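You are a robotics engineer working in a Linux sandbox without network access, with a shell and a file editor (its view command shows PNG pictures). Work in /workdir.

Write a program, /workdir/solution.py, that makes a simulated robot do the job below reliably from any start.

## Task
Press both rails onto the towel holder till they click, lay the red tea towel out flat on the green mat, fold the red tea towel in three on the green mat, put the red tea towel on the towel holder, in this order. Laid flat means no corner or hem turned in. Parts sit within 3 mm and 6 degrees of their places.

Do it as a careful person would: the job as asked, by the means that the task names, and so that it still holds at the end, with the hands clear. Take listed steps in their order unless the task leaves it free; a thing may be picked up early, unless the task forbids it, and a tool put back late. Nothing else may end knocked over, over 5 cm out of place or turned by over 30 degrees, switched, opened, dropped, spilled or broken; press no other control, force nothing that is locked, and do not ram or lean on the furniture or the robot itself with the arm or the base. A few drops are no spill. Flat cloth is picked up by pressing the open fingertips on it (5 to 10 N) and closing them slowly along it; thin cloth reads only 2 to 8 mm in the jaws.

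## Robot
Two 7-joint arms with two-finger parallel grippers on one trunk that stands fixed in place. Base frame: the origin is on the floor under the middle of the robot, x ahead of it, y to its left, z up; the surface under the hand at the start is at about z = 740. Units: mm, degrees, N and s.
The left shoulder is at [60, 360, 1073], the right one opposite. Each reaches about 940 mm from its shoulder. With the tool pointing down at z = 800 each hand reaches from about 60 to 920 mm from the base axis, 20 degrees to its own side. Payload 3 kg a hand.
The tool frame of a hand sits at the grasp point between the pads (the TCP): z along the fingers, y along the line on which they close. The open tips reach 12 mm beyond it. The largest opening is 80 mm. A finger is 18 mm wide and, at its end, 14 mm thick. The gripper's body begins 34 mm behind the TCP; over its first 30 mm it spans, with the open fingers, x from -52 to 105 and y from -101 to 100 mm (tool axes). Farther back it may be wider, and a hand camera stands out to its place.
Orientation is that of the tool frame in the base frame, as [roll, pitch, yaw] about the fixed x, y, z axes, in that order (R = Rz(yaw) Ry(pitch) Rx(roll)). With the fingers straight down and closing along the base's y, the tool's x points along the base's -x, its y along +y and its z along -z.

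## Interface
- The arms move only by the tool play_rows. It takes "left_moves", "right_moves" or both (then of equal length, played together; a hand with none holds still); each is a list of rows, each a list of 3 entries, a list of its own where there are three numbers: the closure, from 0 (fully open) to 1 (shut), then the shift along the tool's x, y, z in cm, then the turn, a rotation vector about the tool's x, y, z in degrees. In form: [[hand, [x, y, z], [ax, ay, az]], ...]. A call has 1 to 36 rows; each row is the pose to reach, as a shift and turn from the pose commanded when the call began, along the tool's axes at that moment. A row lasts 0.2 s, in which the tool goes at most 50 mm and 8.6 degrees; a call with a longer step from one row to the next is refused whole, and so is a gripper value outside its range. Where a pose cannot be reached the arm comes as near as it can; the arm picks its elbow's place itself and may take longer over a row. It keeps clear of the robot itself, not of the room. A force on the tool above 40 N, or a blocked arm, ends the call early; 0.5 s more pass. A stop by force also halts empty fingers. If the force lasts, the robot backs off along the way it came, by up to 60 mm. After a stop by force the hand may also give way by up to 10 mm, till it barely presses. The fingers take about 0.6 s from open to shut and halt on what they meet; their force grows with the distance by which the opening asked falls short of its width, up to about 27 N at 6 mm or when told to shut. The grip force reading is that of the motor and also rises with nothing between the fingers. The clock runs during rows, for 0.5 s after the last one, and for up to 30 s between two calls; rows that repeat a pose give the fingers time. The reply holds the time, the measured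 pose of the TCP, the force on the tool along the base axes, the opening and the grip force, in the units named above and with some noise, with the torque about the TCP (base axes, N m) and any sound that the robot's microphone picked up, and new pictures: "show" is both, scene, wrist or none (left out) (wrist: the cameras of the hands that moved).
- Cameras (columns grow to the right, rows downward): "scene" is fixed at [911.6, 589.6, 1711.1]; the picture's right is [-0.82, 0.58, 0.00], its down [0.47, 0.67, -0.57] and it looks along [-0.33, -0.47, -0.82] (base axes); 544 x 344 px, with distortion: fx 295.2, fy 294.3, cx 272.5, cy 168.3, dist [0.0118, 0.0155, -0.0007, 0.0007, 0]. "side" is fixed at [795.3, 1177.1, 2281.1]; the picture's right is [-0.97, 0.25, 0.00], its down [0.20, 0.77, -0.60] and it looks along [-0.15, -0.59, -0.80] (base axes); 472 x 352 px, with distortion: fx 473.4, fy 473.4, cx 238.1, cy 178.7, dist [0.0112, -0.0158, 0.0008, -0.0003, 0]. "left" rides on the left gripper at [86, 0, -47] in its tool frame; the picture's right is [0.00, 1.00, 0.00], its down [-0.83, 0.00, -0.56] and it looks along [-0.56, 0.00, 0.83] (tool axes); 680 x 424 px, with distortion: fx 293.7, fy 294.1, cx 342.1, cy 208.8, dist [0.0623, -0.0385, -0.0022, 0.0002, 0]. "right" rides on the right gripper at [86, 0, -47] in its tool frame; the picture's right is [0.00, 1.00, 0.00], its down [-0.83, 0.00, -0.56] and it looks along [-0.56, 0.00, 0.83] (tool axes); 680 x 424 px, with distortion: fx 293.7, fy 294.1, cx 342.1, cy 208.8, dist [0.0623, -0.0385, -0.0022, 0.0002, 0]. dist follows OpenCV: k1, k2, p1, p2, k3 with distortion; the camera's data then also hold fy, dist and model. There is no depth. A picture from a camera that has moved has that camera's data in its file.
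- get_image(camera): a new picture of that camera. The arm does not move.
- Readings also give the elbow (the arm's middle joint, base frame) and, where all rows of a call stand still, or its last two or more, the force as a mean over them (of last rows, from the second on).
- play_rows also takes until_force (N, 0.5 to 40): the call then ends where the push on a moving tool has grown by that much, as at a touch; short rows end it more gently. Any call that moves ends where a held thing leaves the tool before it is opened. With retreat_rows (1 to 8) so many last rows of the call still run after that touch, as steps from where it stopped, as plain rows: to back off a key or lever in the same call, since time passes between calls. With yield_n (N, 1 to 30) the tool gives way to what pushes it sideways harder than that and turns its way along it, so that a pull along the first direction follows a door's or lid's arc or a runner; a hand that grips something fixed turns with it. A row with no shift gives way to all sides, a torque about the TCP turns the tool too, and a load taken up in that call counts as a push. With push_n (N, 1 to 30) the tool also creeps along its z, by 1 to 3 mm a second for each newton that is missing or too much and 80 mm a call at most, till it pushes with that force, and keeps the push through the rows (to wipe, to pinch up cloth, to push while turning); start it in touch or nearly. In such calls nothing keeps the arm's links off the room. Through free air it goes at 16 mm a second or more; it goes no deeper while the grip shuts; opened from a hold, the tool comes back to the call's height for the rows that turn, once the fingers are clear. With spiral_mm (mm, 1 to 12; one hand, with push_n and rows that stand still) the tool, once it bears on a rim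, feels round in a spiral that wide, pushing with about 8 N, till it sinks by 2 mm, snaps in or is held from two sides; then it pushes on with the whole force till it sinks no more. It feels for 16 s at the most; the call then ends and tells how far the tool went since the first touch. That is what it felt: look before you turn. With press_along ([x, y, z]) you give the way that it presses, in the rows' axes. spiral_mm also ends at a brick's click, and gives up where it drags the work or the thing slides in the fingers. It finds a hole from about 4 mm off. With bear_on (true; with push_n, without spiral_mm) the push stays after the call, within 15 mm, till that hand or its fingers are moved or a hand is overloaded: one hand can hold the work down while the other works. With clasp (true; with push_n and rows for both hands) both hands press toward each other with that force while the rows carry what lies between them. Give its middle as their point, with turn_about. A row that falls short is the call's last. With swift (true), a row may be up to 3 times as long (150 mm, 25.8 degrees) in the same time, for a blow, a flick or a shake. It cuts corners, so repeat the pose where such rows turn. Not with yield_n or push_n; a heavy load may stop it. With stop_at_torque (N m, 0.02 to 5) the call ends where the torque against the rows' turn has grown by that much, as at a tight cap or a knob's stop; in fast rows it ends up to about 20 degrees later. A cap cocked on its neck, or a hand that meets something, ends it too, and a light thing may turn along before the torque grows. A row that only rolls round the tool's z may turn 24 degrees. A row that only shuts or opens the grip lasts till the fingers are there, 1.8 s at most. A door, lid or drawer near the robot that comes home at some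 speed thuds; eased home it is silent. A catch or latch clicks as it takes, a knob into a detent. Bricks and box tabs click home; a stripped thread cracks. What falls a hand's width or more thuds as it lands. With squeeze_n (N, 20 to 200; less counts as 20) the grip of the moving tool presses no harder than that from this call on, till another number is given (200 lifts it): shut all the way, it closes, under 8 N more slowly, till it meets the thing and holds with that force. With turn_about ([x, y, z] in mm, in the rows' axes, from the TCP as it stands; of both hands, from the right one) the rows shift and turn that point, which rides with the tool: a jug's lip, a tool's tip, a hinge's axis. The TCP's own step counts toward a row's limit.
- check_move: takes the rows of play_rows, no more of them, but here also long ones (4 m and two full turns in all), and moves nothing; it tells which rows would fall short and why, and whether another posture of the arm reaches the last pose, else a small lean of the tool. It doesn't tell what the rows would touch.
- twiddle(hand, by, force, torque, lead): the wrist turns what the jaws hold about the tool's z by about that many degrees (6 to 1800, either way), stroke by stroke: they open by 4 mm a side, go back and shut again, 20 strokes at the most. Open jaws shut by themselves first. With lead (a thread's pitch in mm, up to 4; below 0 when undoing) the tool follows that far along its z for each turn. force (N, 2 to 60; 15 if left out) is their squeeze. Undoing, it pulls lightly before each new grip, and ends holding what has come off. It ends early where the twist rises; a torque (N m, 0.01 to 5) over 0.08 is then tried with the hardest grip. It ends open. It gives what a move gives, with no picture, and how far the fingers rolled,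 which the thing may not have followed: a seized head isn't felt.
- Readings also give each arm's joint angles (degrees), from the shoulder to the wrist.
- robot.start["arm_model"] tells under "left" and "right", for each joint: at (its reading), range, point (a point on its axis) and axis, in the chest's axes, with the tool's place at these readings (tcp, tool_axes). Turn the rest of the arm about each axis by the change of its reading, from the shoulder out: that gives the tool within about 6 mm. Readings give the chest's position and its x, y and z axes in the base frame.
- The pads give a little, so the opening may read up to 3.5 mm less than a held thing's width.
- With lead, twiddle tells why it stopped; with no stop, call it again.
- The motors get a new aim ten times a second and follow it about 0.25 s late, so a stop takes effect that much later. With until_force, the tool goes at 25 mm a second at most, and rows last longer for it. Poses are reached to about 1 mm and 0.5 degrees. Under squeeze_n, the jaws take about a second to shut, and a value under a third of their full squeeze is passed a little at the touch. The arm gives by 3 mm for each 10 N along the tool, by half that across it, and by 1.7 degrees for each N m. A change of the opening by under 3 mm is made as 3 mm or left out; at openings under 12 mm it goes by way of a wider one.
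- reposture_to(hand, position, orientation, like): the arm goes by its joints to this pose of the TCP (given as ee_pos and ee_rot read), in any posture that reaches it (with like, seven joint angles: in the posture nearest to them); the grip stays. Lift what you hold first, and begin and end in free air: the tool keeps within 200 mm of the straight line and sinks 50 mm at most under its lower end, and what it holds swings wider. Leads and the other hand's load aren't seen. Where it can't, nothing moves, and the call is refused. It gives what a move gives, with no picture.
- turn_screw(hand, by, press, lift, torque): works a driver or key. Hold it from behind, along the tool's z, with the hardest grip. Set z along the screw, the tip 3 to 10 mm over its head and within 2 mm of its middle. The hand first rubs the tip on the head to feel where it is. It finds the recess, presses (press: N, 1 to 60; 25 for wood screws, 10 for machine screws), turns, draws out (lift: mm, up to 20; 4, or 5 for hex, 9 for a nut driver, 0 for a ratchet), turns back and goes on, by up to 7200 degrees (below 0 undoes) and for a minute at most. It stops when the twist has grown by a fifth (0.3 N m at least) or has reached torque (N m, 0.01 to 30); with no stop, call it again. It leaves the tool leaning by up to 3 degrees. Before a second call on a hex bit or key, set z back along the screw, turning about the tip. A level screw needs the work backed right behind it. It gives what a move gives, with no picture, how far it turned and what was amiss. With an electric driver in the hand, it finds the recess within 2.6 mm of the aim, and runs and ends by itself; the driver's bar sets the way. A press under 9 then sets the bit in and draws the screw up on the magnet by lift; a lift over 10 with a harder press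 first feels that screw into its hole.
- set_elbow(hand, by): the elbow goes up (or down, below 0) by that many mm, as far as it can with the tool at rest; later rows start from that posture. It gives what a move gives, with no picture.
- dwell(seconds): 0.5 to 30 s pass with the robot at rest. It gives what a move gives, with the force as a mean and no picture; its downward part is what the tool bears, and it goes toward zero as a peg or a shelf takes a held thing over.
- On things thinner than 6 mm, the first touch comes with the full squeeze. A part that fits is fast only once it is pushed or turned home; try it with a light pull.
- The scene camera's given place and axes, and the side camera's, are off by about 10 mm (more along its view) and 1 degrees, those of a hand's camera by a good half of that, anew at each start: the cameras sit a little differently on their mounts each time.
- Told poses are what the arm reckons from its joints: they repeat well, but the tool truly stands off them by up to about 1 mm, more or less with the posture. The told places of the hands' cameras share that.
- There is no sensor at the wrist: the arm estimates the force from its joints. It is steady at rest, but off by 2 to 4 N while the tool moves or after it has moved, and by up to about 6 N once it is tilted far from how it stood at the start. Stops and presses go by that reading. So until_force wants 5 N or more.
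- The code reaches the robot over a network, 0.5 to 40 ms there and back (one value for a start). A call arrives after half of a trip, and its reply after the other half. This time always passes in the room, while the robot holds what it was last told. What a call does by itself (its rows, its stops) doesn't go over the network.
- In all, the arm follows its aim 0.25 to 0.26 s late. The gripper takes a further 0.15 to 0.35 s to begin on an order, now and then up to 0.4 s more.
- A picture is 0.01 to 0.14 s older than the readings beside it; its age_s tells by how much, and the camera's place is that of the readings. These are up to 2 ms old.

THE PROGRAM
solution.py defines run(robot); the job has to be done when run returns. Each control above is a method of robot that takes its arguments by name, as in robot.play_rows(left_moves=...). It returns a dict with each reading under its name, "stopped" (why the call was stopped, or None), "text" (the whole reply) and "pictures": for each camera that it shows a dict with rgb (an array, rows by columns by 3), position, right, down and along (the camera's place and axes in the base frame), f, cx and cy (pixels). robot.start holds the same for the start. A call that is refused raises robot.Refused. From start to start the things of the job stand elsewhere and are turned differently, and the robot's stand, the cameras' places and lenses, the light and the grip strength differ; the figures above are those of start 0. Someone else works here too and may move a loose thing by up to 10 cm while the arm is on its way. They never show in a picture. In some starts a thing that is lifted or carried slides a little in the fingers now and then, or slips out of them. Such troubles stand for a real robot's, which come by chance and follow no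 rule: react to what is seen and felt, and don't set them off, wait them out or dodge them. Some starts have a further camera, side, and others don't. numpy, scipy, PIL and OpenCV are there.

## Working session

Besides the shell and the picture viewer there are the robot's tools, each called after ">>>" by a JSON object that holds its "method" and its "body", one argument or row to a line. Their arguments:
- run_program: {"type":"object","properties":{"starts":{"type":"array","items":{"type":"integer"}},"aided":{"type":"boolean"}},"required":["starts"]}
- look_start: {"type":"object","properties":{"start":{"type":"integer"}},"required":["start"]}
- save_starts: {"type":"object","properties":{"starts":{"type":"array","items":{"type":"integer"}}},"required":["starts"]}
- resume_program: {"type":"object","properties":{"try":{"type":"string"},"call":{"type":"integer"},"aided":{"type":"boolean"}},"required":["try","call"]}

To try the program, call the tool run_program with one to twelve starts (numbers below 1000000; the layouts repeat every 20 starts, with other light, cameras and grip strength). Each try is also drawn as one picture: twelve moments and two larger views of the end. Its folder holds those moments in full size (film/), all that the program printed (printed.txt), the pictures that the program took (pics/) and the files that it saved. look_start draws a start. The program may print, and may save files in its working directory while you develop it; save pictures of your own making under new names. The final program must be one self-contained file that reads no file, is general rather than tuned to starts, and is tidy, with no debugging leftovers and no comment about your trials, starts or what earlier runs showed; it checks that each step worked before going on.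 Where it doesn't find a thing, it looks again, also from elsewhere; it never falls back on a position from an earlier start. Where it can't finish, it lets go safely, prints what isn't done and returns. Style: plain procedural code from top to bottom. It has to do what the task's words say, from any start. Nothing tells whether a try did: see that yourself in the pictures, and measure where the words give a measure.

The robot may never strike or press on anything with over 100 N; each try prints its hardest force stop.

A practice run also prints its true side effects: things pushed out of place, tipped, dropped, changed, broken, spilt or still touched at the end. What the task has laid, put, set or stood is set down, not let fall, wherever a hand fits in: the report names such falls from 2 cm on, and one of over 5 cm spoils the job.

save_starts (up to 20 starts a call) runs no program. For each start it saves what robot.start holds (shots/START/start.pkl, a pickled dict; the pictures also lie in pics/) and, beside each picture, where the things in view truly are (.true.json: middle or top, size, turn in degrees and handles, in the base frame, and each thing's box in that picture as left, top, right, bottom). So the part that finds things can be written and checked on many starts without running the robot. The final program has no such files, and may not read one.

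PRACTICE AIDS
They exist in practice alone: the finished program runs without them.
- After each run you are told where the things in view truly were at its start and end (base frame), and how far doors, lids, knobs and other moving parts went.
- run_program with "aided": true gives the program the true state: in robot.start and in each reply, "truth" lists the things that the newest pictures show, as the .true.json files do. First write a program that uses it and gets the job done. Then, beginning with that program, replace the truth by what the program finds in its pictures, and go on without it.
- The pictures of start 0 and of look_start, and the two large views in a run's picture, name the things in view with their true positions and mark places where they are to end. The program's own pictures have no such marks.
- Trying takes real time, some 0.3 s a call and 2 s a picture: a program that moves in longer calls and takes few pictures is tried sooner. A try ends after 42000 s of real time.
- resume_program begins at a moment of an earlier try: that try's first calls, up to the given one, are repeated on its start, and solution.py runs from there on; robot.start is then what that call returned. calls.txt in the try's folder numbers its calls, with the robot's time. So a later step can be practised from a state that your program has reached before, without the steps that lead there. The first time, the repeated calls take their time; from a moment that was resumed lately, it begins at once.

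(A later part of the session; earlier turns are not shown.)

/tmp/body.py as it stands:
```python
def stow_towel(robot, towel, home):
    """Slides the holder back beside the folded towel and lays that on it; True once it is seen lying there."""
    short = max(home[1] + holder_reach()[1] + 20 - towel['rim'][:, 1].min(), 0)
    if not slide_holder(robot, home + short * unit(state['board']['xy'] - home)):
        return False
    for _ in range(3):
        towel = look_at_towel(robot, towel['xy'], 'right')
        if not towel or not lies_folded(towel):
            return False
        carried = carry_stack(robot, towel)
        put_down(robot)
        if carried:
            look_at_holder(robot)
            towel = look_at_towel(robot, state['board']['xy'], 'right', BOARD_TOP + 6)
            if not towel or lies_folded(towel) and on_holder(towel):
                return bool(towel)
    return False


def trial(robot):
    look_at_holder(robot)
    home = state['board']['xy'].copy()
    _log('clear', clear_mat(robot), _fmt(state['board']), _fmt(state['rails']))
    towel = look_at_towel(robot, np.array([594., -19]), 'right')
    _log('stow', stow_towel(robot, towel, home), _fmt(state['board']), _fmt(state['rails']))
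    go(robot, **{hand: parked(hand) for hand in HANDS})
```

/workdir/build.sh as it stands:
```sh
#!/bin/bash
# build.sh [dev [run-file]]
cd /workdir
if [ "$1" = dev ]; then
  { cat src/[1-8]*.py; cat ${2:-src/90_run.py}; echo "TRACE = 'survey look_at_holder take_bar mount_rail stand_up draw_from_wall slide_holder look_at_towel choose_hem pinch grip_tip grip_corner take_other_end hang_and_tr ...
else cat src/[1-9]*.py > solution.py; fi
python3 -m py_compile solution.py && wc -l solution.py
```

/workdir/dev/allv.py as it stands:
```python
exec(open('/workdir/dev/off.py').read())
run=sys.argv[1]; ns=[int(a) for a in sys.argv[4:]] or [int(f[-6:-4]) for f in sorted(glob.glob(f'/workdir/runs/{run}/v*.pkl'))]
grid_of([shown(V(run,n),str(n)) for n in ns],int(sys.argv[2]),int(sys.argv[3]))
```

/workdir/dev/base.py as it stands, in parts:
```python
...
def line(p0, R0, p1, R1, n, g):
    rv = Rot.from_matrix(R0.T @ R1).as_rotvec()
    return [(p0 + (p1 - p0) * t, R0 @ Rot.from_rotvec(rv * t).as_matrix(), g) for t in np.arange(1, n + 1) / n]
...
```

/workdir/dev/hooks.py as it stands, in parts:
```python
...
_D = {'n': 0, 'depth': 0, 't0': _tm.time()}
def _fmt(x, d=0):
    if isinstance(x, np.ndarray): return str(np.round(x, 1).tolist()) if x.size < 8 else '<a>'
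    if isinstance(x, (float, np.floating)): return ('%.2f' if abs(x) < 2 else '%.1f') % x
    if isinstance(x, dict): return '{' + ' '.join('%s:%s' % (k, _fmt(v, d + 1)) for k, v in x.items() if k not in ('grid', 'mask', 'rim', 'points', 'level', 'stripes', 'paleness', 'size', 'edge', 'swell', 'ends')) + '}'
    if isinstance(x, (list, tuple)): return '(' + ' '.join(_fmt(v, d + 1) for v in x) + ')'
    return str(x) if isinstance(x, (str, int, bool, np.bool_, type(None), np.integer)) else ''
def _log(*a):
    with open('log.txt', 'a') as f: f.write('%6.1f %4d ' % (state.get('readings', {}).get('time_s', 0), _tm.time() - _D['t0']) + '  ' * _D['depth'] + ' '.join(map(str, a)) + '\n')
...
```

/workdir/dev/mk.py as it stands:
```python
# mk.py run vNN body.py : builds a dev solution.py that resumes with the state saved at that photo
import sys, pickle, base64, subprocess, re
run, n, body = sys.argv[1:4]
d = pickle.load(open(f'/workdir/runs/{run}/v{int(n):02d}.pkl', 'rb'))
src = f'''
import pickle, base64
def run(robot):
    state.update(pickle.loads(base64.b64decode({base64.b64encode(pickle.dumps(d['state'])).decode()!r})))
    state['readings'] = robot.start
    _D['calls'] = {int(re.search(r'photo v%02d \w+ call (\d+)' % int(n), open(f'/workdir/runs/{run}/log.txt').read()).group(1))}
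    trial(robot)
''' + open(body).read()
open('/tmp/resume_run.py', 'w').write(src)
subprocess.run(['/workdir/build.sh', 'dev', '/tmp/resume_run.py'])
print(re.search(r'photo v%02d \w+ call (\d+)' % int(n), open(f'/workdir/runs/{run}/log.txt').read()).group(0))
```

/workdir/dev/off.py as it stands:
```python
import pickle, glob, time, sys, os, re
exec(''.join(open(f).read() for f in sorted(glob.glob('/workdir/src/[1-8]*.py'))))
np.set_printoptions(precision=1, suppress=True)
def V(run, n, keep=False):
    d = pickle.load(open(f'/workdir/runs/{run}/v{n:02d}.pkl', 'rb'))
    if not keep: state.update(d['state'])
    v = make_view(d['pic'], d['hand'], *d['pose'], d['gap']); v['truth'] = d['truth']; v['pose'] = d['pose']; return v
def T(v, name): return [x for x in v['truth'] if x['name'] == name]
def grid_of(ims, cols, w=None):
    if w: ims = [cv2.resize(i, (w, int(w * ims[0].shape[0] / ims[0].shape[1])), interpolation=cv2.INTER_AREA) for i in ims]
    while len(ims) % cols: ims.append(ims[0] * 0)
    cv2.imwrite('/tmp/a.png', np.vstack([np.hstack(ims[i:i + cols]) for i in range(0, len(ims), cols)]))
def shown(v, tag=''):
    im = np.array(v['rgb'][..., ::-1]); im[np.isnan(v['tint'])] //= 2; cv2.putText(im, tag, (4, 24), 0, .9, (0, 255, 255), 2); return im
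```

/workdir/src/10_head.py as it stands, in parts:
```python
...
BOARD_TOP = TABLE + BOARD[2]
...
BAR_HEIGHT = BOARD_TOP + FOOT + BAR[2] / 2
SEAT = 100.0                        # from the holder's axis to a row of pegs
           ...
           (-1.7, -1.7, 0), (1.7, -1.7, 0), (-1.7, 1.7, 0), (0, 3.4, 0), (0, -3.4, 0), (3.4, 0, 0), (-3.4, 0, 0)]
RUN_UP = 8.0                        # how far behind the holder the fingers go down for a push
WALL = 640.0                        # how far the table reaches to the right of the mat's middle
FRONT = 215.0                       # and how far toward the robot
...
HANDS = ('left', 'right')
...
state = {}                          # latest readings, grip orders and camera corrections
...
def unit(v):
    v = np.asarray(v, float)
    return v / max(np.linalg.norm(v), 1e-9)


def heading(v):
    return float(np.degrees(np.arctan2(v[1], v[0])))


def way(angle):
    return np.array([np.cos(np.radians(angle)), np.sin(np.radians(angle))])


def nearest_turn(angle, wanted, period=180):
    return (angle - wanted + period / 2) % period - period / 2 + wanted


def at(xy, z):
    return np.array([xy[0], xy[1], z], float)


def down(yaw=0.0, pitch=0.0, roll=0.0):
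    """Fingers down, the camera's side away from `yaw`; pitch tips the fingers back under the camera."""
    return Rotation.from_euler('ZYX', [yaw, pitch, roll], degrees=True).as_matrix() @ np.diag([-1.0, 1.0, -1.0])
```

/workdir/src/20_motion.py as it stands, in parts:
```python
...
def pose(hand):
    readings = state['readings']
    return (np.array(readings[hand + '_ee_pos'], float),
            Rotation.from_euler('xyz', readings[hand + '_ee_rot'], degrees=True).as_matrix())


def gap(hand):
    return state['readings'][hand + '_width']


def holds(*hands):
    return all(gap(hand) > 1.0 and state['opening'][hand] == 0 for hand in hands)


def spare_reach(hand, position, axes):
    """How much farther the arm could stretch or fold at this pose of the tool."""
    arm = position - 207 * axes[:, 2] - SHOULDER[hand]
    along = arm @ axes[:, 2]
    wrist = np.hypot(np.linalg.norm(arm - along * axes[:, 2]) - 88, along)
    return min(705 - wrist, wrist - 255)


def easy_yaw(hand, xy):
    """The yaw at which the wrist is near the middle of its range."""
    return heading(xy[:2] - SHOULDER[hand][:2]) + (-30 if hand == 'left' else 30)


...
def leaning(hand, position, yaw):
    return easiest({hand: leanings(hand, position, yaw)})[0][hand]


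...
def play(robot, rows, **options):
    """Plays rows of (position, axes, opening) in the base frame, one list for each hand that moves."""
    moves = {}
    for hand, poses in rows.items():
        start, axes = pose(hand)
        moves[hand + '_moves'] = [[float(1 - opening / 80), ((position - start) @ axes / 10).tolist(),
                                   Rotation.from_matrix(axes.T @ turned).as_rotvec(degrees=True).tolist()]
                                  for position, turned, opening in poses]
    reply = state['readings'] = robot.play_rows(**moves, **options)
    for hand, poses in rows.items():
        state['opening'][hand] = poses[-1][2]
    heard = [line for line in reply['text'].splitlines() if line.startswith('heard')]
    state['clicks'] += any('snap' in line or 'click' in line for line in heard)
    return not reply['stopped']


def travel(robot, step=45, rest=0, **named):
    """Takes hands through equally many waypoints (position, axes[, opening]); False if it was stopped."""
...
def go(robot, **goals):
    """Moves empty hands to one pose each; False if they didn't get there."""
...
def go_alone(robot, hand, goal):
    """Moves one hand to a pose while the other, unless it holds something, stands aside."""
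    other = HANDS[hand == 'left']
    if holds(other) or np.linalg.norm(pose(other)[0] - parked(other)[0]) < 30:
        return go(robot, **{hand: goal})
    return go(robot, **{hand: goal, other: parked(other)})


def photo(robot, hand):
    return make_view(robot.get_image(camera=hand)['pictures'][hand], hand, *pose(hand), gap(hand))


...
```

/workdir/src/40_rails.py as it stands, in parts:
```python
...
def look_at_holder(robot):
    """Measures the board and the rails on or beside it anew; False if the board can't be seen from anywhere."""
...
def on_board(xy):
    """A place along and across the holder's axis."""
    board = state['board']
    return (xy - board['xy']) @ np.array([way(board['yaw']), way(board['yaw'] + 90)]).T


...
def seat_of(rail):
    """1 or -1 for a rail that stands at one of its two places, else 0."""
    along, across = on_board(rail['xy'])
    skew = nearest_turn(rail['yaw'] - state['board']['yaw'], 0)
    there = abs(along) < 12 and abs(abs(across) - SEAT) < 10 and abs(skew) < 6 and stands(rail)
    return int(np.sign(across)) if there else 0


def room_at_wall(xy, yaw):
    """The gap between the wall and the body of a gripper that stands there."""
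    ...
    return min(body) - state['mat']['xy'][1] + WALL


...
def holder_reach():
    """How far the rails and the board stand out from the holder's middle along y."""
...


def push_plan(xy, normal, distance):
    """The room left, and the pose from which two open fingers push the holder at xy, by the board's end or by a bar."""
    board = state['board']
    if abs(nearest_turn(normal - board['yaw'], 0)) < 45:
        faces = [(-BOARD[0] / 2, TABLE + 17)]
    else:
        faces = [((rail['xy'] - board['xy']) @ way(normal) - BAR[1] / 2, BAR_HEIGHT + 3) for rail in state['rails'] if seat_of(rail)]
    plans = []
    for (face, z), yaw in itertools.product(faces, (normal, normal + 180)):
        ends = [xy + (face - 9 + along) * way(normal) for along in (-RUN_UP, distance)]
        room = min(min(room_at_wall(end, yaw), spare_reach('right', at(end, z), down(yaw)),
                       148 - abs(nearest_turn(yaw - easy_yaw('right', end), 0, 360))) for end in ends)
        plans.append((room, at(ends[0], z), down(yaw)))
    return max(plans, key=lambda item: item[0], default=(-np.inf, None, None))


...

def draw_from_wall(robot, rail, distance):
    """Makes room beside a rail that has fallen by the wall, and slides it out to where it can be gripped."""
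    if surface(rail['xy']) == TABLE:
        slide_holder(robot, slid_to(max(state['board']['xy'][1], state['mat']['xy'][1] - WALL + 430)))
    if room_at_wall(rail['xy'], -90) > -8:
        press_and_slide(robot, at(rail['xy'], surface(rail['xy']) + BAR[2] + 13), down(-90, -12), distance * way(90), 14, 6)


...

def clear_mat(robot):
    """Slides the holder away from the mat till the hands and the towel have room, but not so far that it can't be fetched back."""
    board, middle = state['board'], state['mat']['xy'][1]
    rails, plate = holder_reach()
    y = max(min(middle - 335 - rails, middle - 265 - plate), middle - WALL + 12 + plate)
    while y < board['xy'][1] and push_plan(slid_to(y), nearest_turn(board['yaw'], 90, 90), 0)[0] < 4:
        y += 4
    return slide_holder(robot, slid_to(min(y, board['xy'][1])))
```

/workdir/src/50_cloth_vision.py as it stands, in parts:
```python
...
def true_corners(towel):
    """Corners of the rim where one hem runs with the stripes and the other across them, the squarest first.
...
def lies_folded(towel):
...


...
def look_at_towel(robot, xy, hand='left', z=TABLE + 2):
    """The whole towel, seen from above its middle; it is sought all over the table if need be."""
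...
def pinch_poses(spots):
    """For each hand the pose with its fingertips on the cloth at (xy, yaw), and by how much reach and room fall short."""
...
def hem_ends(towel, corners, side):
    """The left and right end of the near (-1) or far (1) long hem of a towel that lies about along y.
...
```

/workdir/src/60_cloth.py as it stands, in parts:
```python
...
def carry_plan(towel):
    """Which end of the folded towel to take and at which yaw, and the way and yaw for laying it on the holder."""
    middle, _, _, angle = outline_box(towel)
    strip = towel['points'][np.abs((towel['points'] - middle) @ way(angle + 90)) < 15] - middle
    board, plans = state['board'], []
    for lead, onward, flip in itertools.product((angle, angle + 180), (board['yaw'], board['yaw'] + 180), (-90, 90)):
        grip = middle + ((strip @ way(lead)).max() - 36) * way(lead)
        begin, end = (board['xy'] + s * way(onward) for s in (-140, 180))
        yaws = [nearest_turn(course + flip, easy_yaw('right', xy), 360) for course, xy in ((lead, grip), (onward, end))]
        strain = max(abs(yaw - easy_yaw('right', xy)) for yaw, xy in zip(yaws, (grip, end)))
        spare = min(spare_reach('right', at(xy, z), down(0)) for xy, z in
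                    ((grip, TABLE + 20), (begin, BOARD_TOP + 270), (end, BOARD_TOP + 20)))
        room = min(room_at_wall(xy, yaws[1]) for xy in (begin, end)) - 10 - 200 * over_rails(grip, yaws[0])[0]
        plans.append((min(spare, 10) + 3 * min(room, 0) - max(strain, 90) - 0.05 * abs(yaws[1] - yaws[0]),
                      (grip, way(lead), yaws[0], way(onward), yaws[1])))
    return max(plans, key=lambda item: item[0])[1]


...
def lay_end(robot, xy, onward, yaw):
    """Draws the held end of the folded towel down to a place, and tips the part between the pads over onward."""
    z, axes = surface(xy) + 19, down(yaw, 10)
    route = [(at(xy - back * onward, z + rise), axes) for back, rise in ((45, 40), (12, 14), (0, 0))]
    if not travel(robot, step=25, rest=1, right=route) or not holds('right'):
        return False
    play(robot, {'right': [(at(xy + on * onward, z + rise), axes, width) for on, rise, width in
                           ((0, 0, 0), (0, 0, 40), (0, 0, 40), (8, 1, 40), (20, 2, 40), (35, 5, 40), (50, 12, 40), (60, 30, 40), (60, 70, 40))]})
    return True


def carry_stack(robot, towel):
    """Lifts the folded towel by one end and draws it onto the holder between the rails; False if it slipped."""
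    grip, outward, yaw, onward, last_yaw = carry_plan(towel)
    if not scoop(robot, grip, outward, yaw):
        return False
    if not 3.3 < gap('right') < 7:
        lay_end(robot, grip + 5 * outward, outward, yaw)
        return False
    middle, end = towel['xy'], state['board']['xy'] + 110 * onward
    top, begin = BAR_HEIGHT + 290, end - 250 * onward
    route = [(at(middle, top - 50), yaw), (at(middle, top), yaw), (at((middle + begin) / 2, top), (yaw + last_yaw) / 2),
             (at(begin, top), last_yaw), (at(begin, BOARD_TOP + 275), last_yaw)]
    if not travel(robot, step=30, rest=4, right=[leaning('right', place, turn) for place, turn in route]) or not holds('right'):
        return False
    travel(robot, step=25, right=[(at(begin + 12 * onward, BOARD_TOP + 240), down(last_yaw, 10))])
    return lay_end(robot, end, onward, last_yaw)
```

```bash
cd /workdir; cut -c1-260 runs/035_start14/log.txt
```

```text
 317.0   23 pressed [693.8, -398.4, 766.4] [-0.9, -0.8, 9.8] 766.0
 317.9   28 ! call 145 {} r [693.3, -399.0, 766.3] F[-0.2, -0.9, 0.9] w75.8 miss 24 stopped in row 3 (right hand): the force on the tool passed its limit at 40 N (the reading []
 317.9   28 slid [693.3, -399.0, 766.3] [-0.2, -0.9, 0.9] stopped in row 3 (right hand): the force on the tool passed its limit at 40 N (the readings are from after the stop); the commanded pose is now the measured one
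 319.5   36 slid [686.8, -422.3, 766.7] [1.5, -1.0, -0.7] None
 321.2   42 RESULT -107 73 0 4 5 [([693.0, -398.0, 754.0], -107.0)] [([693.0, -398.0, 754.0], -107.0)]
 325.9   59 pressed [693.2, -398.8, 766.3] [-2.9, -1.4, 14.8] 766.0
 327.4   67 slid [701.3, -377.9, 766.3] [-5.4, -8.6, 13.8] None
 328.9   75 slid [708.6, -354.1, 766.4] [0.1, -7.8, 12.2] None
 330.6   84 RESULT 73 73 0 7 5 [([693.0, -398.0, 754.0], -107.0)] [([697.0, -375.0, 754.0], -109.0)]
 334.9  100 pressed [697.7, -376.8, 770.6] [-2.9, -1.0, 12.6] 767.6089764261654
 336.2  106 ! call 161 {} r [694.2, -385.8, 767.7] F[0.8, 0.4, 2.2] w75.8 miss 16 stopped in row 4 (right hand): the force on the tool passed its limit at 40 N (the reading []
 336.2  106 slid [694.2, -385.8, 767.7] [0.8, 0.4, 2.2] stopped in row 4 (right hand): the force on the tool passed its limit at 40 N (the readings are from after the stop); the commanded pose is now the measured one
 337.8  114 slid [686.8, -409.1, 767.8] [0.9, 2.1, 2.7] None
 339.5  121 RESULT -107 73 -12 4 5 [([697.0, -375.0, 754.0], -109.0)] [([697.0, -376.0, 754.0], -109.0)]
 344.0  135 ! call 168 {} r [696.9, -376.0, 768.4] F[2.4, -0.8, 1.3] w75.8 miss 4 stopped in row 5 (right hand): the force on the tool passed its limit at 40 N (the reading []
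 344.0  135 pressed [696.9, -376.0, 768.4] [2.4, -0.8, 1.3] 767.9204813213914
 345.5  142 slid [703.7, -352.0, 768.5] [1.7, -2.5, -0.3] None
 347.0  150 ! call 170 {} r [711.9, -331.1, 771.2] F[-1.6, -5.8, 3.3] w75.8 miss 4  ['heard: pop']
 347.0  150 slid [711.9, -331.1, 771.2] [-1.6, -5.8, 3.3] None
 348.8  160 RESULT 73 73 15 4 5 [([697.0, -376.0, 754.0], -109.0)] [([702.0, -361.0, 754.0], -109.0)]
 355.3  183 pressed [702.8, -361.2, 768.4] [-2.1, -2.4, 13.2] 766.0
 356.8  192 slid [695.4, -382.6, 767.4] [0.1, 5.5, 10.8] None
 358.4  200 ! call 178 {} r [690.7, -401.3, 767.2] F[1.3, -0.3, 1.4] w75.8 miss 6 stopped in row 5 (right hand): the force on the tool passed its limit at 40 N (the reading []
 358.4  200 slid [690.7, -401.3, 767.2] [1.3, -0.3, 1.4] stopped in row 5 (right hand): the force on the tool passed its limit at 40 N (the readings are from after the stop); the commanded pose is now the measured one
 360.9  211 RESULT -107 -17 0 4 5 [([702.0, -361.0, 754.0], -109.0)] [([699.0, -375.0, 754.0], -109.0)]
```

```bash
cd /workdir; grep -ho "heard[^]]*" runs/0[12]*/log.txt | sort | uniq -c | sort -rn | head -20
python3 - <<'E'
p='src/40_rails.py'; s=open(p).read()
a=s.index('def push_plan'); b=s.index('def draw_from_wall')
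s=s[:a]+'''def diagonals():
    """From the holder's middle to the two feet of one rail."""
    yaw = state['board']['yaw']
    return np.array([along * FEET * way(yaw) + SEAT * way(yaw + 90) for along in (1, -1)])


def pull_plan(shift):
    """Of the two pulls along diagonals that add up to a shift, the handier one: start, way to the foot, pull, tool axes."""
    board, plans = state['board'], []
    for diagonal, share in zip(diagonals(), np.linalg.solve(diagonals().T, shift)):
        normal, pull = board['yaw'] + 90 * np.sign(share), share * diagonal
        start = board['xy'] + np.sign(share) * diagonal - 31 * way(normal)
        on_table = board['xy'][0] + pull[0] - state['mat']['xy'][0] + FRONT - 120
        for yaw, pitch in ((normal, -20), (normal + 180, 20)):
            room = min(min(room_at_wall(xy, yaw), spare_reach('right', at(xy, BOARD_TOP + 18), down(yaw, pitch)),
                           148 - abs(nearest_turn(yaw - easy_yaw('right', xy), 0, 360))) for xy in (start, start + pull))
            plans.append(((np.linalg.norm(pull) > 10, min(room, on_table)), (start, way(normal), pull, down(yaw, pitch))))
    return max(plans, key=lambda item: item[0])[1]


def slide_holder(robot, xy):
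    """Draws the holder over the table by the foot of a rail, low down where that doesn't prise it off; True once seen at xy.

    It follows the foot without turning if the pull runs along the line from its middle.
    """
    for _ in range(6):
        board = state['board']
        if np.linalg.norm(xy - board['xy']) < 18:
            break
        start, outward, pull, axes = pull_plan(xy - board['xy'])
        mounted = np.sign(outward @ way(board['yaw'] + 90)) in [seat_of(rail) for rail in state['rails']]
        start, foot = (at(start + along * outward, BOARD_TOP + 18) for along in (0, 12))
        if go_alone(robot, 'right', (at(start, 835), axes, 12 if mounted else 5)):
            travel(robot, step=8, until_force=8, right=[(start, axes)])
        if np.linalg.norm(pose('right')[0] - start) < 4:
            travel(robot, step=6, until_force=14, right=[(foot, axes), (foot + at(pull, 0), axes)])
            board['xy'] = board['xy'] + (pose('right')[0] - foot)[:2]
        position = pose('right')[0] - at(12 * outward, 0)
        travel(robot, step=20, right=[(position, axes), (at(position, 850), axes)])
        if not look_at_holder(robot):
            return False
    return np.linalg.norm(xy - state['board']['xy']) < 35


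def slid_to(y):
    """A place for the holder at that y, along a diagonal as far as the table and the reach allow."""
    x, diagonal = state['board']['xy'][0], max(diagonals(), key=lambda line: abs(line[1]))
    drifted = x + (y - state['board']['xy'][1]) * diagonal[0] / diagonal[1]
    return np.array([np.clip(drifted, min(x, state['mat']['xy'][0] - 50), max(x, 720)), y])


'''+s[b:]
a=s.index('def clear_mat')
s=s[:a]+'''def clear_mat(robot):
    """Slides the holder away from the mat till the hands and the towel have room."""
    middle = state['mat']['xy'][1]
    rails, plate = holder_reach()
    y = max(min(middle - 335 - rails, middle - 265 - plate), middle - WALL + 24 + plate)
    return slide_holder(robot, slid_to(min(y, state['board']['xy'][1])))
'''
open(p,'w').write(s)
p='src/10_head.py'; s=open(p).read()
s=s.replace("RUN_UP = 8.0                        # how far behind the holder the fingers go down for a push\n","FEET = 70.0                         # from a rail's middle to its feet\n")
open(p,'w').write(s)
E
cat > dev/body_pull.py <<'E'
def trial(robot):
    look_at_holder(robot)
    home = state['board']['xy'].copy()
    _log('clear', clear_mat(robot), _fmt(state['board']), _fmt(state['rails']))
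    _log('back', slide_holder(robot, home), _fmt(state['board']), _fmt(state['rails']))
    _log('away', slide_holder(robot, home + [-20, -130]), _fmt(state['board']), _fmt(state['rails']))
    _log('back', slide_holder(robot, home), _fmt(state['board']), _fmt(state['rails']))
E
sed -i "s/slide_holder look_at_towel/slide_holder pull_plan look_at_towel/" build.sh
python3 dev/mk.py 018_start14 05 dev/body_pull.py
```

```text
     67 heard: snap'
     16 heard: pop'
      1 heard: thud'
1468 solution.py
photo v05 left call 140
```

>>> {"method": "resume_program", "body": {
  "try": "018_start14",
  "call": 140,
  "aided": true
}}

```text
start 14: the program ran to its end; ended at 438 s after 56 calls; force stops 0; side effects: none; picture: runs/036_start14/film.png
truly, at the start (base frame, mm): towel holder middle [693.0, -396.0, 754.0], turned -107.0 degrees; side rail middle [682.0, -431.0, 778.0], turned -107.0 degrees; side rail middle [703.0, -362.0, 778.0], turned -107.0 degrees; red tea towel middle [539.0, 270.0, 762.0], its own corners [[579.0, 259.0, 742.0], [608.0, 164.0, 769.0], [431.0, 311.0, 743.0], [599.0, 388.0, 751.0]], 24% lying open; green mat top [620.0, -105.0, 740.0], turned -90.0 degrees; towel holder top [693.0, -396.0, 754.0], turned -107.0 degrees
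truly, at the end (base frame, mm): towel holder middle [693.0, -404.0, 754.0], turned -107.0 degrees; side rail middle [663.0, -500.0, 778.0], turned -107.0 degrees; side rail middle [723.0, -309.0, 778.0], turned -107.0 degrees; red tea towel middle [595.0, -22.0, 743.0], its own corners [[665.0, -161.0, 741.0], [669.0, 109.0, 741.0], [543.0, 125.0, 744.0], [518.0, -151.0, 746.0]], 35% lying open; green mat top [620.0, -105.0, 740.0], turned -90.0 degrees; towel holder top [693.0, -404.0, 754.0], turned -107.0 degrees
```

```bash
cd /workdir; grep -v "photo\|look_at" runs/036_start14/log.txt | cut -c1-260
```

```text
 314.0   12 > slide_holder ([720.0, -571.3])
 314.0   12   > pull_plan ()
 314.0   12   < pull_plan ([607.5, -443.9] [-0.3, -1.0] [-25.2, -19.9] <a>) w 13.8 14.0
 325.4   49   > pull_plan ()
 325.4   49   < pull_plan ([587.8, -466.5] [-0.2, -1.0] [-8.2, -7.0] <a>) w 13.8 14.0
 336.1   84   > pull_plan ()
 336.1   84   < pull_plan ([718.3, -507.0] [-0.2, -1.0] [55.8, -145.7] <a>) w 13.8 14.0
 359.4  165 < slide_holder True w 13.8 14.0
 359.4  165 clear True {xy:[722.9, -565.5] z:747.0 yaw:163.3 support:0.71} ({xy:[693.8, -661.6] z:794.5 yaw:163.2 feet:[0.3, 1.0] support:0.99} {xy:[752.1, -469.5] z:794.1 yaw:163.3 feet:[0.3, 1.0] support:1.00})
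 359.4  165 > slide_holder ([694.3, -397.9])
 359.4  165   > pull_plan ()
 359.4  165   < pull_plan ([675.8, -479.3] [0.3, 1.0] [-49.8, 151.0] <a>) w 13.8 14.0
 375.6  227   > pull_plan ()
 375.6  227   < pull_plan ([764.4, -375.0] [0.3, 0.9] [20.0, 14.5] <a>) w 13.8 14.0
 386.5  259 < slide_holder True w 13.8 14.0
 386.5  259 back True {xy:[692.1, -401.9] z:747.0 yaw:162.7 support:0.71} ({xy:[662.3, -497.8] z:794.6 yaw:162.8 feet:[0.3, 1.0] support:0.99} {xy:[721.9, -306.1] z:794.1 yaw:162.6 feet:[-0.3, -1.0] support:1.03})
 386.5  259 > slide_holder ([674.3, -527.9])
 386.5  259   > pull_plan ()
 386.5  259   < pull_plan ([604.7, -446.9] [-0.3, -1.0] [-46.4, -35.9] <a>) w 13.8 14.0
 398.9  296   > pull_plan ()
 398.9  296   < pull_plan ([699.9, -521.9] [-0.3, -1.0] [30.7, -85.2] <a>) w 13.8 14.0
 412.7  340 < slide_holder True w 13.8 14.0
 412.7  340 away True {xy:[679.9, -519.2] z:747.0 yaw:162.4 support:0.71} ({xy:[649.6, -614.8] z:794.4 yaw:162.5 feet:[0.3, 1.0] support:1.01} {xy:[710.3, -423.5] z:794.2 yaw:162.3 feet:[-0.3, -1.0] support:0.99})
 412.7  340 > slide_holder ([694.3, -397.9])
 412.7  340   > pull_plan ()
 412.7  340   < pull_plan ([634.1, -432.2] [0.3, 1.0] [-27.9, 89.0] <a>) w 13.8 14.0
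 426.4  389   > pull_plan ()
 426.4  389   < pull_plan ([744.2, -391.6] [0.3, 0.9] [41.0, 29.0] <a>) w 13.8 14.0
 438.4  427 < slide_holder True w 13.8 14.0
 438.4  427 back True {xy:[694.1, -404.3] z:747.0 yaw:162.9 support:0.71} ({xy:[664.6, -500.5] z:793.4 yaw:163.1 feet:[0.3, 1.0] support:1.03} {xy:[723.6, -308.1] z:793.9 yaw:162.8 feet:[-0.3, -1.0] support:1.04})
```

```bash
cd /workdir; cat > dev/body_seat.py <<'E'
def where(robot):
    r = robot.get_image(camera='scene'); _D['calls'] += 1
    t = [t for t in r['truth'] if t['name'] == 'towel holder' and 'centre' in t][0]
    return np.array(t['centre'][:2]), t['yaw'] + 270
def trial(robot):
    look_at_holder(robot)
    for sign, width, pitch in ((1, 0, -20), (1, 8, -20), (1, 12, -20), (1, 8, -24), (-1, 0, 20), (-1, 8, 20), (-1, 12, 20), (-1, 8, 24), (-1, 34, 20)):
        xy, yaw = where(robot)
        normal = yaw - 90 * sign
        diagonal = 70 * sign * way(yaw) + 100 * way(normal)
        axes = down(normal if pitch < 0 else normal + 180, pitch)
        start = at(xy + diagonal - 31 * way(normal), BOARD_TOP + 18)
        if width == 0: go_alone(robot, 'right', (at(start, 835), axes, width))
        travel(robot, step=20, right=[(start, axes, width)], rest=2)
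        foot = start + at(14 * way(normal), 0)
        travel(robot, step=5, right=[(foot, axes), (foot + at(0.15 * diagonal, 0), axes)])
        xy, yaw2 = where(robot)
        d = xy + 70 * sign * way(yaw2) + 100 * way(yaw2 - 90 * sign) - pose('right')[0][:2]
        _log('SEAT', sign, width, gap('right'), pitch, 'normal %.1f along %.1f' % (d @ way(normal), d @ way(yaw)), 'yaw', yaw2, 'z', pose('right')[0][2], state['readings']['right_contact_force'], state['readings']['right_wrist_torque'])
        travel(robot, step=20, right=[(pose('right')[0] - at(14 * way(normal), 0), axes)])
E
python3 dev/mk.py 018_start14 05 dev/body_seat.py
```

```text
1481 solution.py
photo v05 left call 140
```

>>> {"method": "resume_program", "body": {
  "try": "018_start14",
  "call": 140,
  "aided": true
}}

```text
start 14: the program ran to its end; ended at 356 s after 49 calls; force stops 0; side effects: none; picture: runs/037_start14/film.png
truly, at the start (base frame, mm): towel holder middle [693.0, -396.0, 754.0], turned -107.0 degrees; side rail middle [682.0, -431.0, 778.0], turned -107.0 degrees; side rail middle [703.0, -362.0, 778.0], turned -107.0 degrees; red tea towel middle [539.0, 270.0, 762.0], its own corners [[579.0, 259.0, 742.0], [608.0, 164.0, 769.0], [431.0, 311.0, 743.0], [599.0, 388.0, 751.0]], 24% lying open; green mat top [620.0, -105.0, 740.0], turned -90.0 degrees; towel holder top [693.0, -396.0, 754.0], turned -107.0 degrees
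truly, at the end (base frame, mm): towel holder middle [682.0, -408.0, 754.0], turned -123.0 degrees; side rail middle [628.0, -491.0, 779.0], turned -123.0 degrees; side rail middle [737.0, -325.0, 778.0], turned -123.0 degrees; red tea towel middle [595.0, -22.0, 743.0], its own corners [[665.0, -161.0, 741.0], [669.0, 109.0, 741.0], [543.0, 125.0, 744.0], [518.0, -151.0, 746.0]], 35% lying open; green mat top [620.0, -105.0, 740.0], turned -90.0 degrees; towel holder top [682.0, -408.0, 754.0], turned -123.0 degrees
```

```bash
cd /workdir; grep -v "photo\|look_at" runs/037_start14/log.txt | cut -c1-220
```

```text
 320.0   31 SEAT 1 0 0.0 -20 normal 21.4 along -5.6 yaw 161.0 z 772.9 [1.3, -4.7, 0.2] [0.37, -0.15, -0.18]
 324.0   49 SEAT 1 8 8.2 -20 normal 21.1 along -4.1 yaw 159.0 z 772.1 [0.3, -6.5, 0.7] [0.3, -0.2, 0.04]
 327.9   66 SEAT 1 12 12.2 -20 normal 20.6 along -5.9 yaw 157.0 z 771.8 [-0.9, -4.9, 1.5] [0.0, -0.33, -0.08]
 331.8   86 SEAT 1 8 8.2 -24 normal 21.4 along -3.6 yaw 155.0 z 772.8 [1.0, -5.0, 0.1] [0.2, -0.13, 0.05]
 338.8  114 SEAT -1 0 0.0 20 normal 22.1 along 6.0 yaw 153.0 z 772.8 [0.1, 2.4, 2.4] [0.12, 0.16, -0.02]
 343.3  132 SEAT -1 8 8.2 20 normal 21.3 along 5.2 yaw 151.0 z 772.6 [0.0, 3.5, -0.5] [0.03, -0.13, -0.03]
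 347.1  148 SEAT -1 12 12.0 20 normal 20.8 along 5.0 yaw 149.0 z 771.9 [1.4, 2.0, 0.1] [0.08, 0.09, 0.03]
 351.0  166 SEAT -1 8 8.5 24 normal 21.7 along 4.9 yaw 147.0 z 771.6 [1.8, 2.3, -0.2] [0.15, 0.2, -0.06]
 355.0  182 ! call 187 {} r [698.9, -525.0, 772.3] F[2.1, 3.0, 0.2] w34.0 miss 1  ['heard: pop']
 355.0  183 SEAT -1 34 34.0 20 normal 11.1 along 7.9 yaw 147.0 z 772.3 [2.1, 3.0, 0.2] [0.02, 0.13, 0.08]
```

```bash
cd /workdir; python3 - <<'E'
p='src/60_cloth.py'; s=open(p).read()
s=s.replace("""((0, 0, 0), (0, 0, 40), (0, 0, 40), (8, 1, 40), (20, 2, 40), (35, 5, 40), (50, 12, 40), (60, 30, 40), (60, 70, 40))]})""",
"""((0, 0, 70), (4, 1, 70), (12, 2, 70), (20, 3, 70), (20, 3, 70), (26, 18, 70), (42, 28, 70), (50, 70, 70))]})""")
s=s.replace("and tips the part between the pads over onward.","and lets the part between the pads fall onward.")
open(p,'w').write(s)
p='src/40_rails.py'; s=open(p).read()
s=s.replace("(foot + at(pull, 0), axes)","(foot + at(pull + 6 * unit(pull), 0), axes)")
open(p,'w').write(s)
E
cat > dev/body_carry.py <<'E'
_p3 = play
def play(robot, rows, **o):
    r = _p3(robot, rows, **o)
    if _D.get('watch'):
        t = robot.get_image(camera='scene'); _D['calls'] += 1
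        T = [x for x in t['truth'] if x['name'] == 'red tea towel']
        _log('   at', _fmt(on_board(pose('right')[0][:2])), pose('right')[0][2], gap('right'), [np.r_[on_board(np.array(c[:2])), c[2]].round().astype(int).tolist() for c in T[0]['own_corners']] if T else None)
    return r
_le = lay_end
def lay_end(*a):
    _D['watch'] = 1; play(a[0], {'right': [pose('right') + (0,)]}); r = _le(*a); _D['watch'] = 0; return r
def trial(robot):
    towel = look_at_towel(robot, np.array([594., -19]), 'right')
    _log(carry_stack(robot, towel))
    look_at_holder(robot)
    towel = look_at_towel(robot, state['board']['xy'], 'right', BOARD_TOP + 6)
    _log(on_board(towel['rim']).min(0), on_board(towel['rim']).max(0), lies_folded(towel))
E
python3 dev/mk.py 018_start14 05 dev/body_carry.py
```

```text
1478 solution.py
photo v05 left call 140
```

>>> {"method": "resume_program", "body": {
  "try": "018_start14",
  "call": 140,
  "aided": true
}}

```text
start 14: the program ran to its end; ended at 348 s after 18 calls; force stops 0; side effects: none; picture: runs/038_start14/film.png
truly, at the start (base frame, mm): towel holder middle [693.0, -396.0, 754.0], turned -107.0 degrees; side rail middle [682.0, -431.0, 778.0], turned -107.0 degrees; side rail middle [703.0, -362.0, 778.0], turned -107.0 degrees; red tea towel middle [539.0, 270.0, 762.0], its own corners [[579.0, 259.0, 742.0], [608.0, 164.0, 769.0], [431.0, 311.0, 743.0], [599.0, 388.0, 751.0]], 24% lying open; green mat top [620.0, -105.0, 740.0], turned -90.0 degrees; towel holder top [693.0, -396.0, 754.0], turned -107.0 degrees
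truly, at the end (base frame, mm): towel holder middle [693.0, -398.0, 754.0], turned -107.0 degrees; side rail middle [664.0, -493.0, 778.0], turned -107.0 degrees; side rail middle [722.0, -302.0, 778.0], turned -107.0 degrees; red tea towel middle [669.0, -398.0, 760.0], its own corners [[808.0, -397.0, 755.0], [584.0, -295.0, 755.0], [523.0, -393.0, 754.0], [763.0, -498.0, 766.0]], 35% lying open; green mat top [620.0, -105.0, 740.0], turned -90.0 degrees; towel holder top [693.0, -398.0, 754.0], turned -107.0 degrees
```

```bash
cd /workdir; grep -v "look_at" runs/038_start14/log.txt | cut -c1-220; python3 dev/allv.py 038_start14 2 680 2 3
```

```text
 313.9    9   photo v01 right call 142 0.35 [[665, -161, 741], [669, 109, 741], [543, 125, 744], [518, -151, 746]]
 313.9    9 > carry_stack ({xy:[594.6, -19.1] opened:0.32 cut_off:False})
 313.9    9   > scoop ([597.1, 83.8] [0.0, 1.0] -1.46)
 325.9  120     ! call 145 {'push_n': 10} r [598.0, 84.9, 754.6] F[1.5, 0.9, 10.5] w4.8 miss 3  []
 327.4  150   < scoop True w 13.8 4.8
 335.4  273   > lay_end ([588.6, -366.1] [-1.0, 0.3] 73.3)
 336.1  282        at [-127.7, -0.2] 994.3 4.8 [[-126, -32, 755], [-88, -46, 975], [-98, 42, 997], [-164, 85, 785]]
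 339.7  340        at [110.3, -0.7] 772.2 4.8 [[-109, -33, 755], [135, -59, 755], [140, 39, 774], [-95, 75, 767]]
 342.6  364        at [157.9, -1.3] 842.9 70.2 [[-109, -33, 755], [135, -67, 755], [165, 45, 754], [-95, 76, 766]]
 342.6  364   < lay_end True w 13.8 70.2
 342.6  364 < carry_stack True w 13.8 70.2
 342.6  364 True
 345.6  373   photo v02 right call 156 0.35 [[808, -397, 755], [584, -295, 755], [523, -393, 754], [763, -498, 766]]
 348.4  380   photo v03 right call 158 0.35 [[808, -397, 755], [584, -295, 755], [523, -393, 754], [763, -498, 766]]
 348.4  380 > lies_folded ()
 348.4  380 < lies_folded True w 13.8 14.5
 348.4  380 [-116.34747702  -71.96831144] [161.45158464  95.82819048] True
```

View /tmp/a.png

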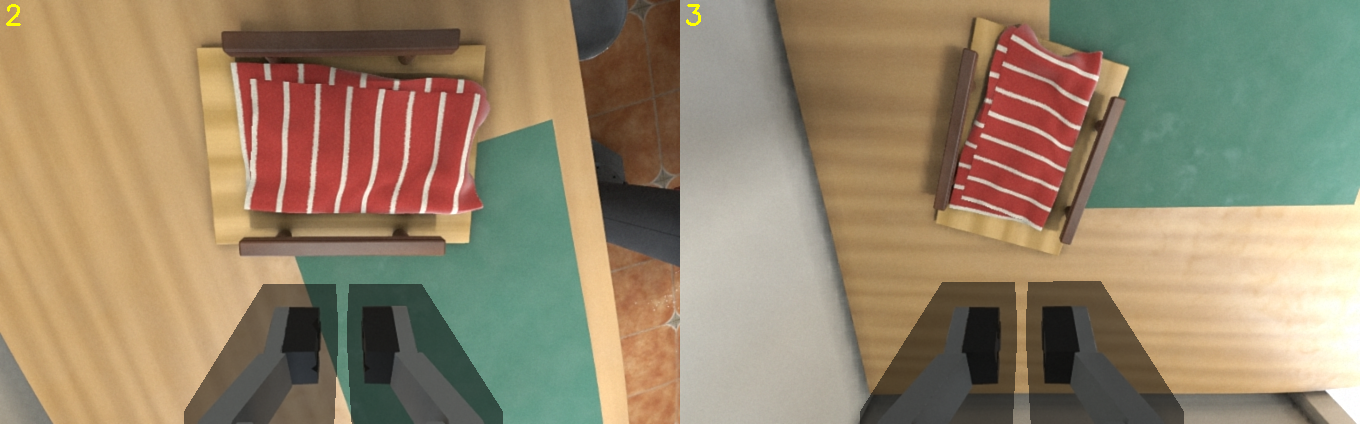

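```bash
cd /workdir; python3 - <<'E'
p='src/60_cloth.py'; s=open(p).read()
a=s.index("    middle, end = towel['xy'], state['board']['xy'] + 110")
s=s[:a]+'''    middle, end = towel['xy'], state['board']['xy'] + 92 * onward
    top, begin = BAR_HEIGHT + 275, end - 228 * onward
    route = [(at(middle, top - 70), yaw)]
    route += [(at(middle + s * (begin - middle), top), yaw + s * (last_yaw - yaw)) for s in np.sin(np.linspace(0, np.pi / 2, 21)) ** 2]
    route += [(at(begin, BOARD_TOP + 265), last_yaw)]
    if not travel(robot, step=35, rest=5, right=[leaning('right', place, turn) for place, turn in route]) or not holds('right'):
        return False
    travel(robot, step=25, right=[(at(begin + 12 * onward, BOARD_TOP + 222), down(last_yaw, 10))])
    return lay_end(robot, end, onward, last_yaw)

'''
s=s.replace("for s in (-140, 180))","for s in (-140, 145))").replace("(begin, BOARD_TOP + 270)","(begin, BOARD_TOP + 265)")
open(p,'w').write(s)

p='src/20_motion.py'; s=open(p).read()
s=s.replace("""    heard = [line for line in reply['text'].splitlines() if line.startswith('heard')]
    state['clicks'] += any('snap' in line or 'click' in line for line in heard)
""","""    heard = ' '.join(line for line in reply['text'].splitlines() if line.startswith('heard'))
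    state['clicks'] += 'snap' in heard or 'click' in heard
    state['pops'] += 'pop' in heard
""")
open(p,'w').write(s)
E
grep -n "photo" runs/016_start14/log.txt | cut -c1-200 | head -40; grep -n "call 11[0-9]" runs/016_start14/log.txt | cut -c1-200; head -5 runs/018_start14/log.txt | cut -c1-200; sed -n 112,118p runs/016_start14/calls.txt | cut -c1-150
```

```text
1: 154.0    0 photo v01 left call 82 0.73 [[671, 168, 750], [499, 124, 742], [519, -211, 751], [695, -201, 742]]
17: 187.7  344   photo v02 left call 93 0.92 [[759, 96, 749], [511, 141, 741], [514, -298, 741], [780, -277, 743]]
36: 220.4  651   photo v03 left call 104 0.97 [[746, 112, 742], [475, 105, 741], [487, -303, 741], [749, -326, 743]]
56: 253.8  843   photo v04 left call 115 0.98 [[763, 105, 741], [493, 92, 741], [510, -350, 741], [783, -335, 744]]
48: 237.9  749     ! call 110 {'until_force': 5} l [410.1, 57.3, 1060.3] F[1.7, -3.9, -1.9] w3.0 r [410.9, -266.4, 1060.7] F[1.7, 1.9, 0.5] w3.0 miss 19 stopped in row 5 (left hand): the force on the 
52: 248.4  825     ! call 112 {'push_n': 5} l [750.8, 89.1, 754.1] F[0.1, -0.5, 3.2] w62.0 r [748.7, -298.9, 754.3] F[-0.9, 1.3, 6.2] w62.0 miss 2  []
56: 253.8  843   photo v04 left call 115 0.98 [[763, 105, 741], [493, 92, 741], [510, -350, 741], [783, -335, 744]]
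 253.8    0 photo v01 left call 116 0.98 [[763, 105, 741], [493, 92, 741], [510, -350, 741], [783, -335, 744]]
 253.8    1 {left:{spot:([514.5, -201.1] 1.95) turn:-90.0 astray:0.29 away:[-0.0, 1.0]} right:{spot:([757.5, -190.6] 182.7) turn:90.0 astray:2.7 away:[-0.0, 1.0]}}
 253.8    1 > fold_towel ({xy:[631.9, -124.2] opened:0.93 cut_off:False})
 253.8    1   > pinch ({left:([514.5, -201.1] 1.95) right:([757.5, -190.6] 182.7)})
 269.9   90     ! call 119 {'push_n': 8} l [511.8, -202.7, 756.0] F[0.8, 1.0, 8.4] w3.0 r [758.6, -190.2, 754.2] F[-0.7, -1.5, 8.2] w2.8 miss 2  []
112 248.4 s play_rows
113 250.8 s play_rows
114 253.8 s play_rows
115 253.8 s get_image
```

```bash
cd /workdir; sed -i "s/    state\['readings'\] = robot.start/    state['readings'] = robot.start; state.setdefault('pops', 0); state.setdefault('rails', [])/" dev/mk.py
cat > dev/body_plough1.py <<'E'
def plough(robot, ends, opening, beyond, roll, force, side):
    spots = {hand: (end['xy'] + 10 * end['long'] + (opening / 2 - beyond) * end['inward'], heading(end['long'])) for hand, end in zip(HANDS, ends)}
    poses, _ = pinch_poses(spots)
    poses = {hand: (touch, Rotation.from_rotvec(roll * np.cross([0, 0, 1], at(-end['inward'], 0)), degrees=True).as_matrix() @ axes)
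             for (hand, (touch, axes)), end in zip(poses.items(), ends)}
    go(robot, **{hand: (touch + [0, 0, 60], axes, opening) for hand, (touch, axes) in poses.items()})
    travel(robot, **{hand: [(touch + [0, 0, rise], axes) for rise in (30, 18, 8, 0)] for hand, (touch, axes) in poses.items()})
    widths = [opening] * 3 + list(np.arange(opening - 10, 0, -10)) + [0, 0]
    play(robot, {hand: [pose(hand) + (width,) for width in widths] for hand in spots}, push_n=force)
    travel(robot, rest=1, **{hand: [(pose(hand)[0] + [0, 0, 14], pose(hand)[1]), (pose(hand)[0] + [-8 * side, 0, 50], pose(hand)[1])] for hand in spots})
    _log('CAUGHT', opening, beyond, roll, force, gap('left'), gap('right'))
    photo(robot, 'left'); photo(robot, 'right')
    travel(robot, step=20, **{hand: [(touch + [12 * side, 0, 22], axes), (touch + [16 * side, 0, 4], axes)] for hand, (touch, axes) in poses.items()})
    here = {hand: pose(hand) for hand in HANDS}
    play(robot, {hand: [(position + [on * side, 0, rise], axes, 70) for on, rise in ((0, 0), (4, 1), (12, 2), (20, 3), (20, 3), (26, 18), (42, 28), (50, 70))] for hand, (position, axes) in here.items()})
def trial(robot):
    for side, opening, beyond, roll, force in ((1, 80, 4, 1.5, 8), (-1, 50, 5, 1.5, 8), (1, 64, 16, 1.5, 8)):
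        towel = look_at_towel(robot, np.array([632., -124]))
        plough(robot, hem_ends(towel, true_corners(towel), side), opening, beyond, roll, force, side)
    towel = look_at_towel(robot, np.array([632., -124]))
E
python3 dev/mk.py 016_start14 04 dev/body_plough1.py
```

```text
1483 solution.py
photo v04 left call 115
```

>>> {"method": "resume_program", "body": {
  "try": "016_start14",
  "call": 115,
  "aided": true
}}

```text
start 14: the program ran to its end; ended at 338 s after 32 calls; force stops 0; side effects: none; picture: runs/039_start14/film.png
truly, at the start (base frame, mm): towel holder middle [693.0, -396.0, 754.0], turned -107.0 degrees; side rail middle [682.0, -431.0, 778.0], turned -107.0 degrees; side rail middle [703.0, -362.0, 778.0], turned -107.0 degrees; red tea towel middle [539.0, 270.0, 762.0], its own corners [[579.0, 259.0, 742.0], [608.0, 164.0, 769.0], [431.0, 311.0, 743.0], [599.0, 388.0, 751.0]], 24% lying open; green mat top [620.0, -105.0, 740.0], turned -90.0 degrees; towel holder top [693.0, -396.0, 754.0], turned -107.0 degrees
truly, at the end (base frame, mm): towel holder middle [694.0, -518.0, 754.0], turned -107.0 degrees; side rail middle [665.0, -614.0, 778.0], turned -107.0 degrees; side rail middle [723.0, -422.0, 778.0], turned -107.0 degrees; red tea towel middle [678.0, -125.0, 743.0], its own corners [[780.0, 104.0, 741.0], [535.0, 82.0, 741.0], [574.0, -359.0, 741.0], [792.0, -335.0, 743.0]], 90% lying open; green mat top [620.0, -105.0, 740.0], turned -90.0 degrees; towel holder top [694.0, -518.0, 754.0], turned -107.0 degrees
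```

```bash
cd /workdir; grep -v "look_at" runs/039_start14/log.txt | cut -c1-220; python3 dev/allv.py 039_start14 3 500
```

```text
 255.0    4   photo v01 left call 117 0.98 [[763, 105, 741], [493, 92, 741], [510, -350, 741], [783, -335, 744]]
 279.1  157 ! call 120 {'push_n': 8} l [724.9, 89.5, 753.7] F[2.0, 0.7, 7.7] w12.0 r [737.2, -317.3, 756.3] F[-0.4, -1.5, 8.9] w3.8 miss 3  []
 280.2  169 CAUGHT 80 4 1.5 8 11.5 3.8
 280.2  170 photo v02 left call 122 0.79 [[726, 102, 777], [520, 94, 741], [534, -349, 741], [745, -328, 780]]
 280.2  171 photo v03 right call 123 0.79 [[726, 102, 777], [520, 94, 741], [534, -349, 741], [745, -328, 780]]
 290.6  218   photo v04 left call 127 0.9 [[775, 99, 741], [530, 92, 741], [547, -351, 741], [784, -337, 741]]
 303.7  315 ! call 130 {'push_n': 8} l [554.0, 79.8, 753.7] F[1.4, 0.8, 7.9] w3.0 r [566.5, -332.9, 756.0] F[0.2, -0.2, 8.3] w3.0 miss 2  []
 304.8  325 CAUGHT 50 5 1.5 8 2.8 2.8
 304.8  327 photo v05 left call 132 0.86 [[768, 110, 741], [561, 87, 790], [575, -349, 788], [787, -330, 741]]
 304.8  328 photo v06 right call 133 0.86 [[768, 110, 741], [561, 87, 790], [575, -349, 788], [787, -330, 741]]
 313.1  377   photo v07 left call 137 0.95 [[758, 111, 741], [533, 98, 742], [521, -345, 741], [786, -329, 741]]
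 328.9  486 ! call 140 {'push_n': 8} l [737.7, 90.6, 757.2] F[-0.7, -1.1, 9.0] w8.5 r [760.6, -311.7, 755.9] F[-0.5, 0.1, 8.3] w4.2 miss 3  []
 330.1  496 CAUGHT 64 16 1.5 8 3.2 4.2
 330.1  498 photo v08 left call 142 0.83 [[729, 103, 801], [526, 81, 741], [561, -357, 741], [752, -328, 787]]
 330.1  499 photo v09 right call 143 0.83 [[728, 103, 801], [526, 81, 741], [561, -357, 741], [752, -328, 786]]
 338.5  546   photo v10 left call 147 0.9 [[780, 104, 741], [535, 82, 741], [574, -359, 741], [792, -335, 743]]
```

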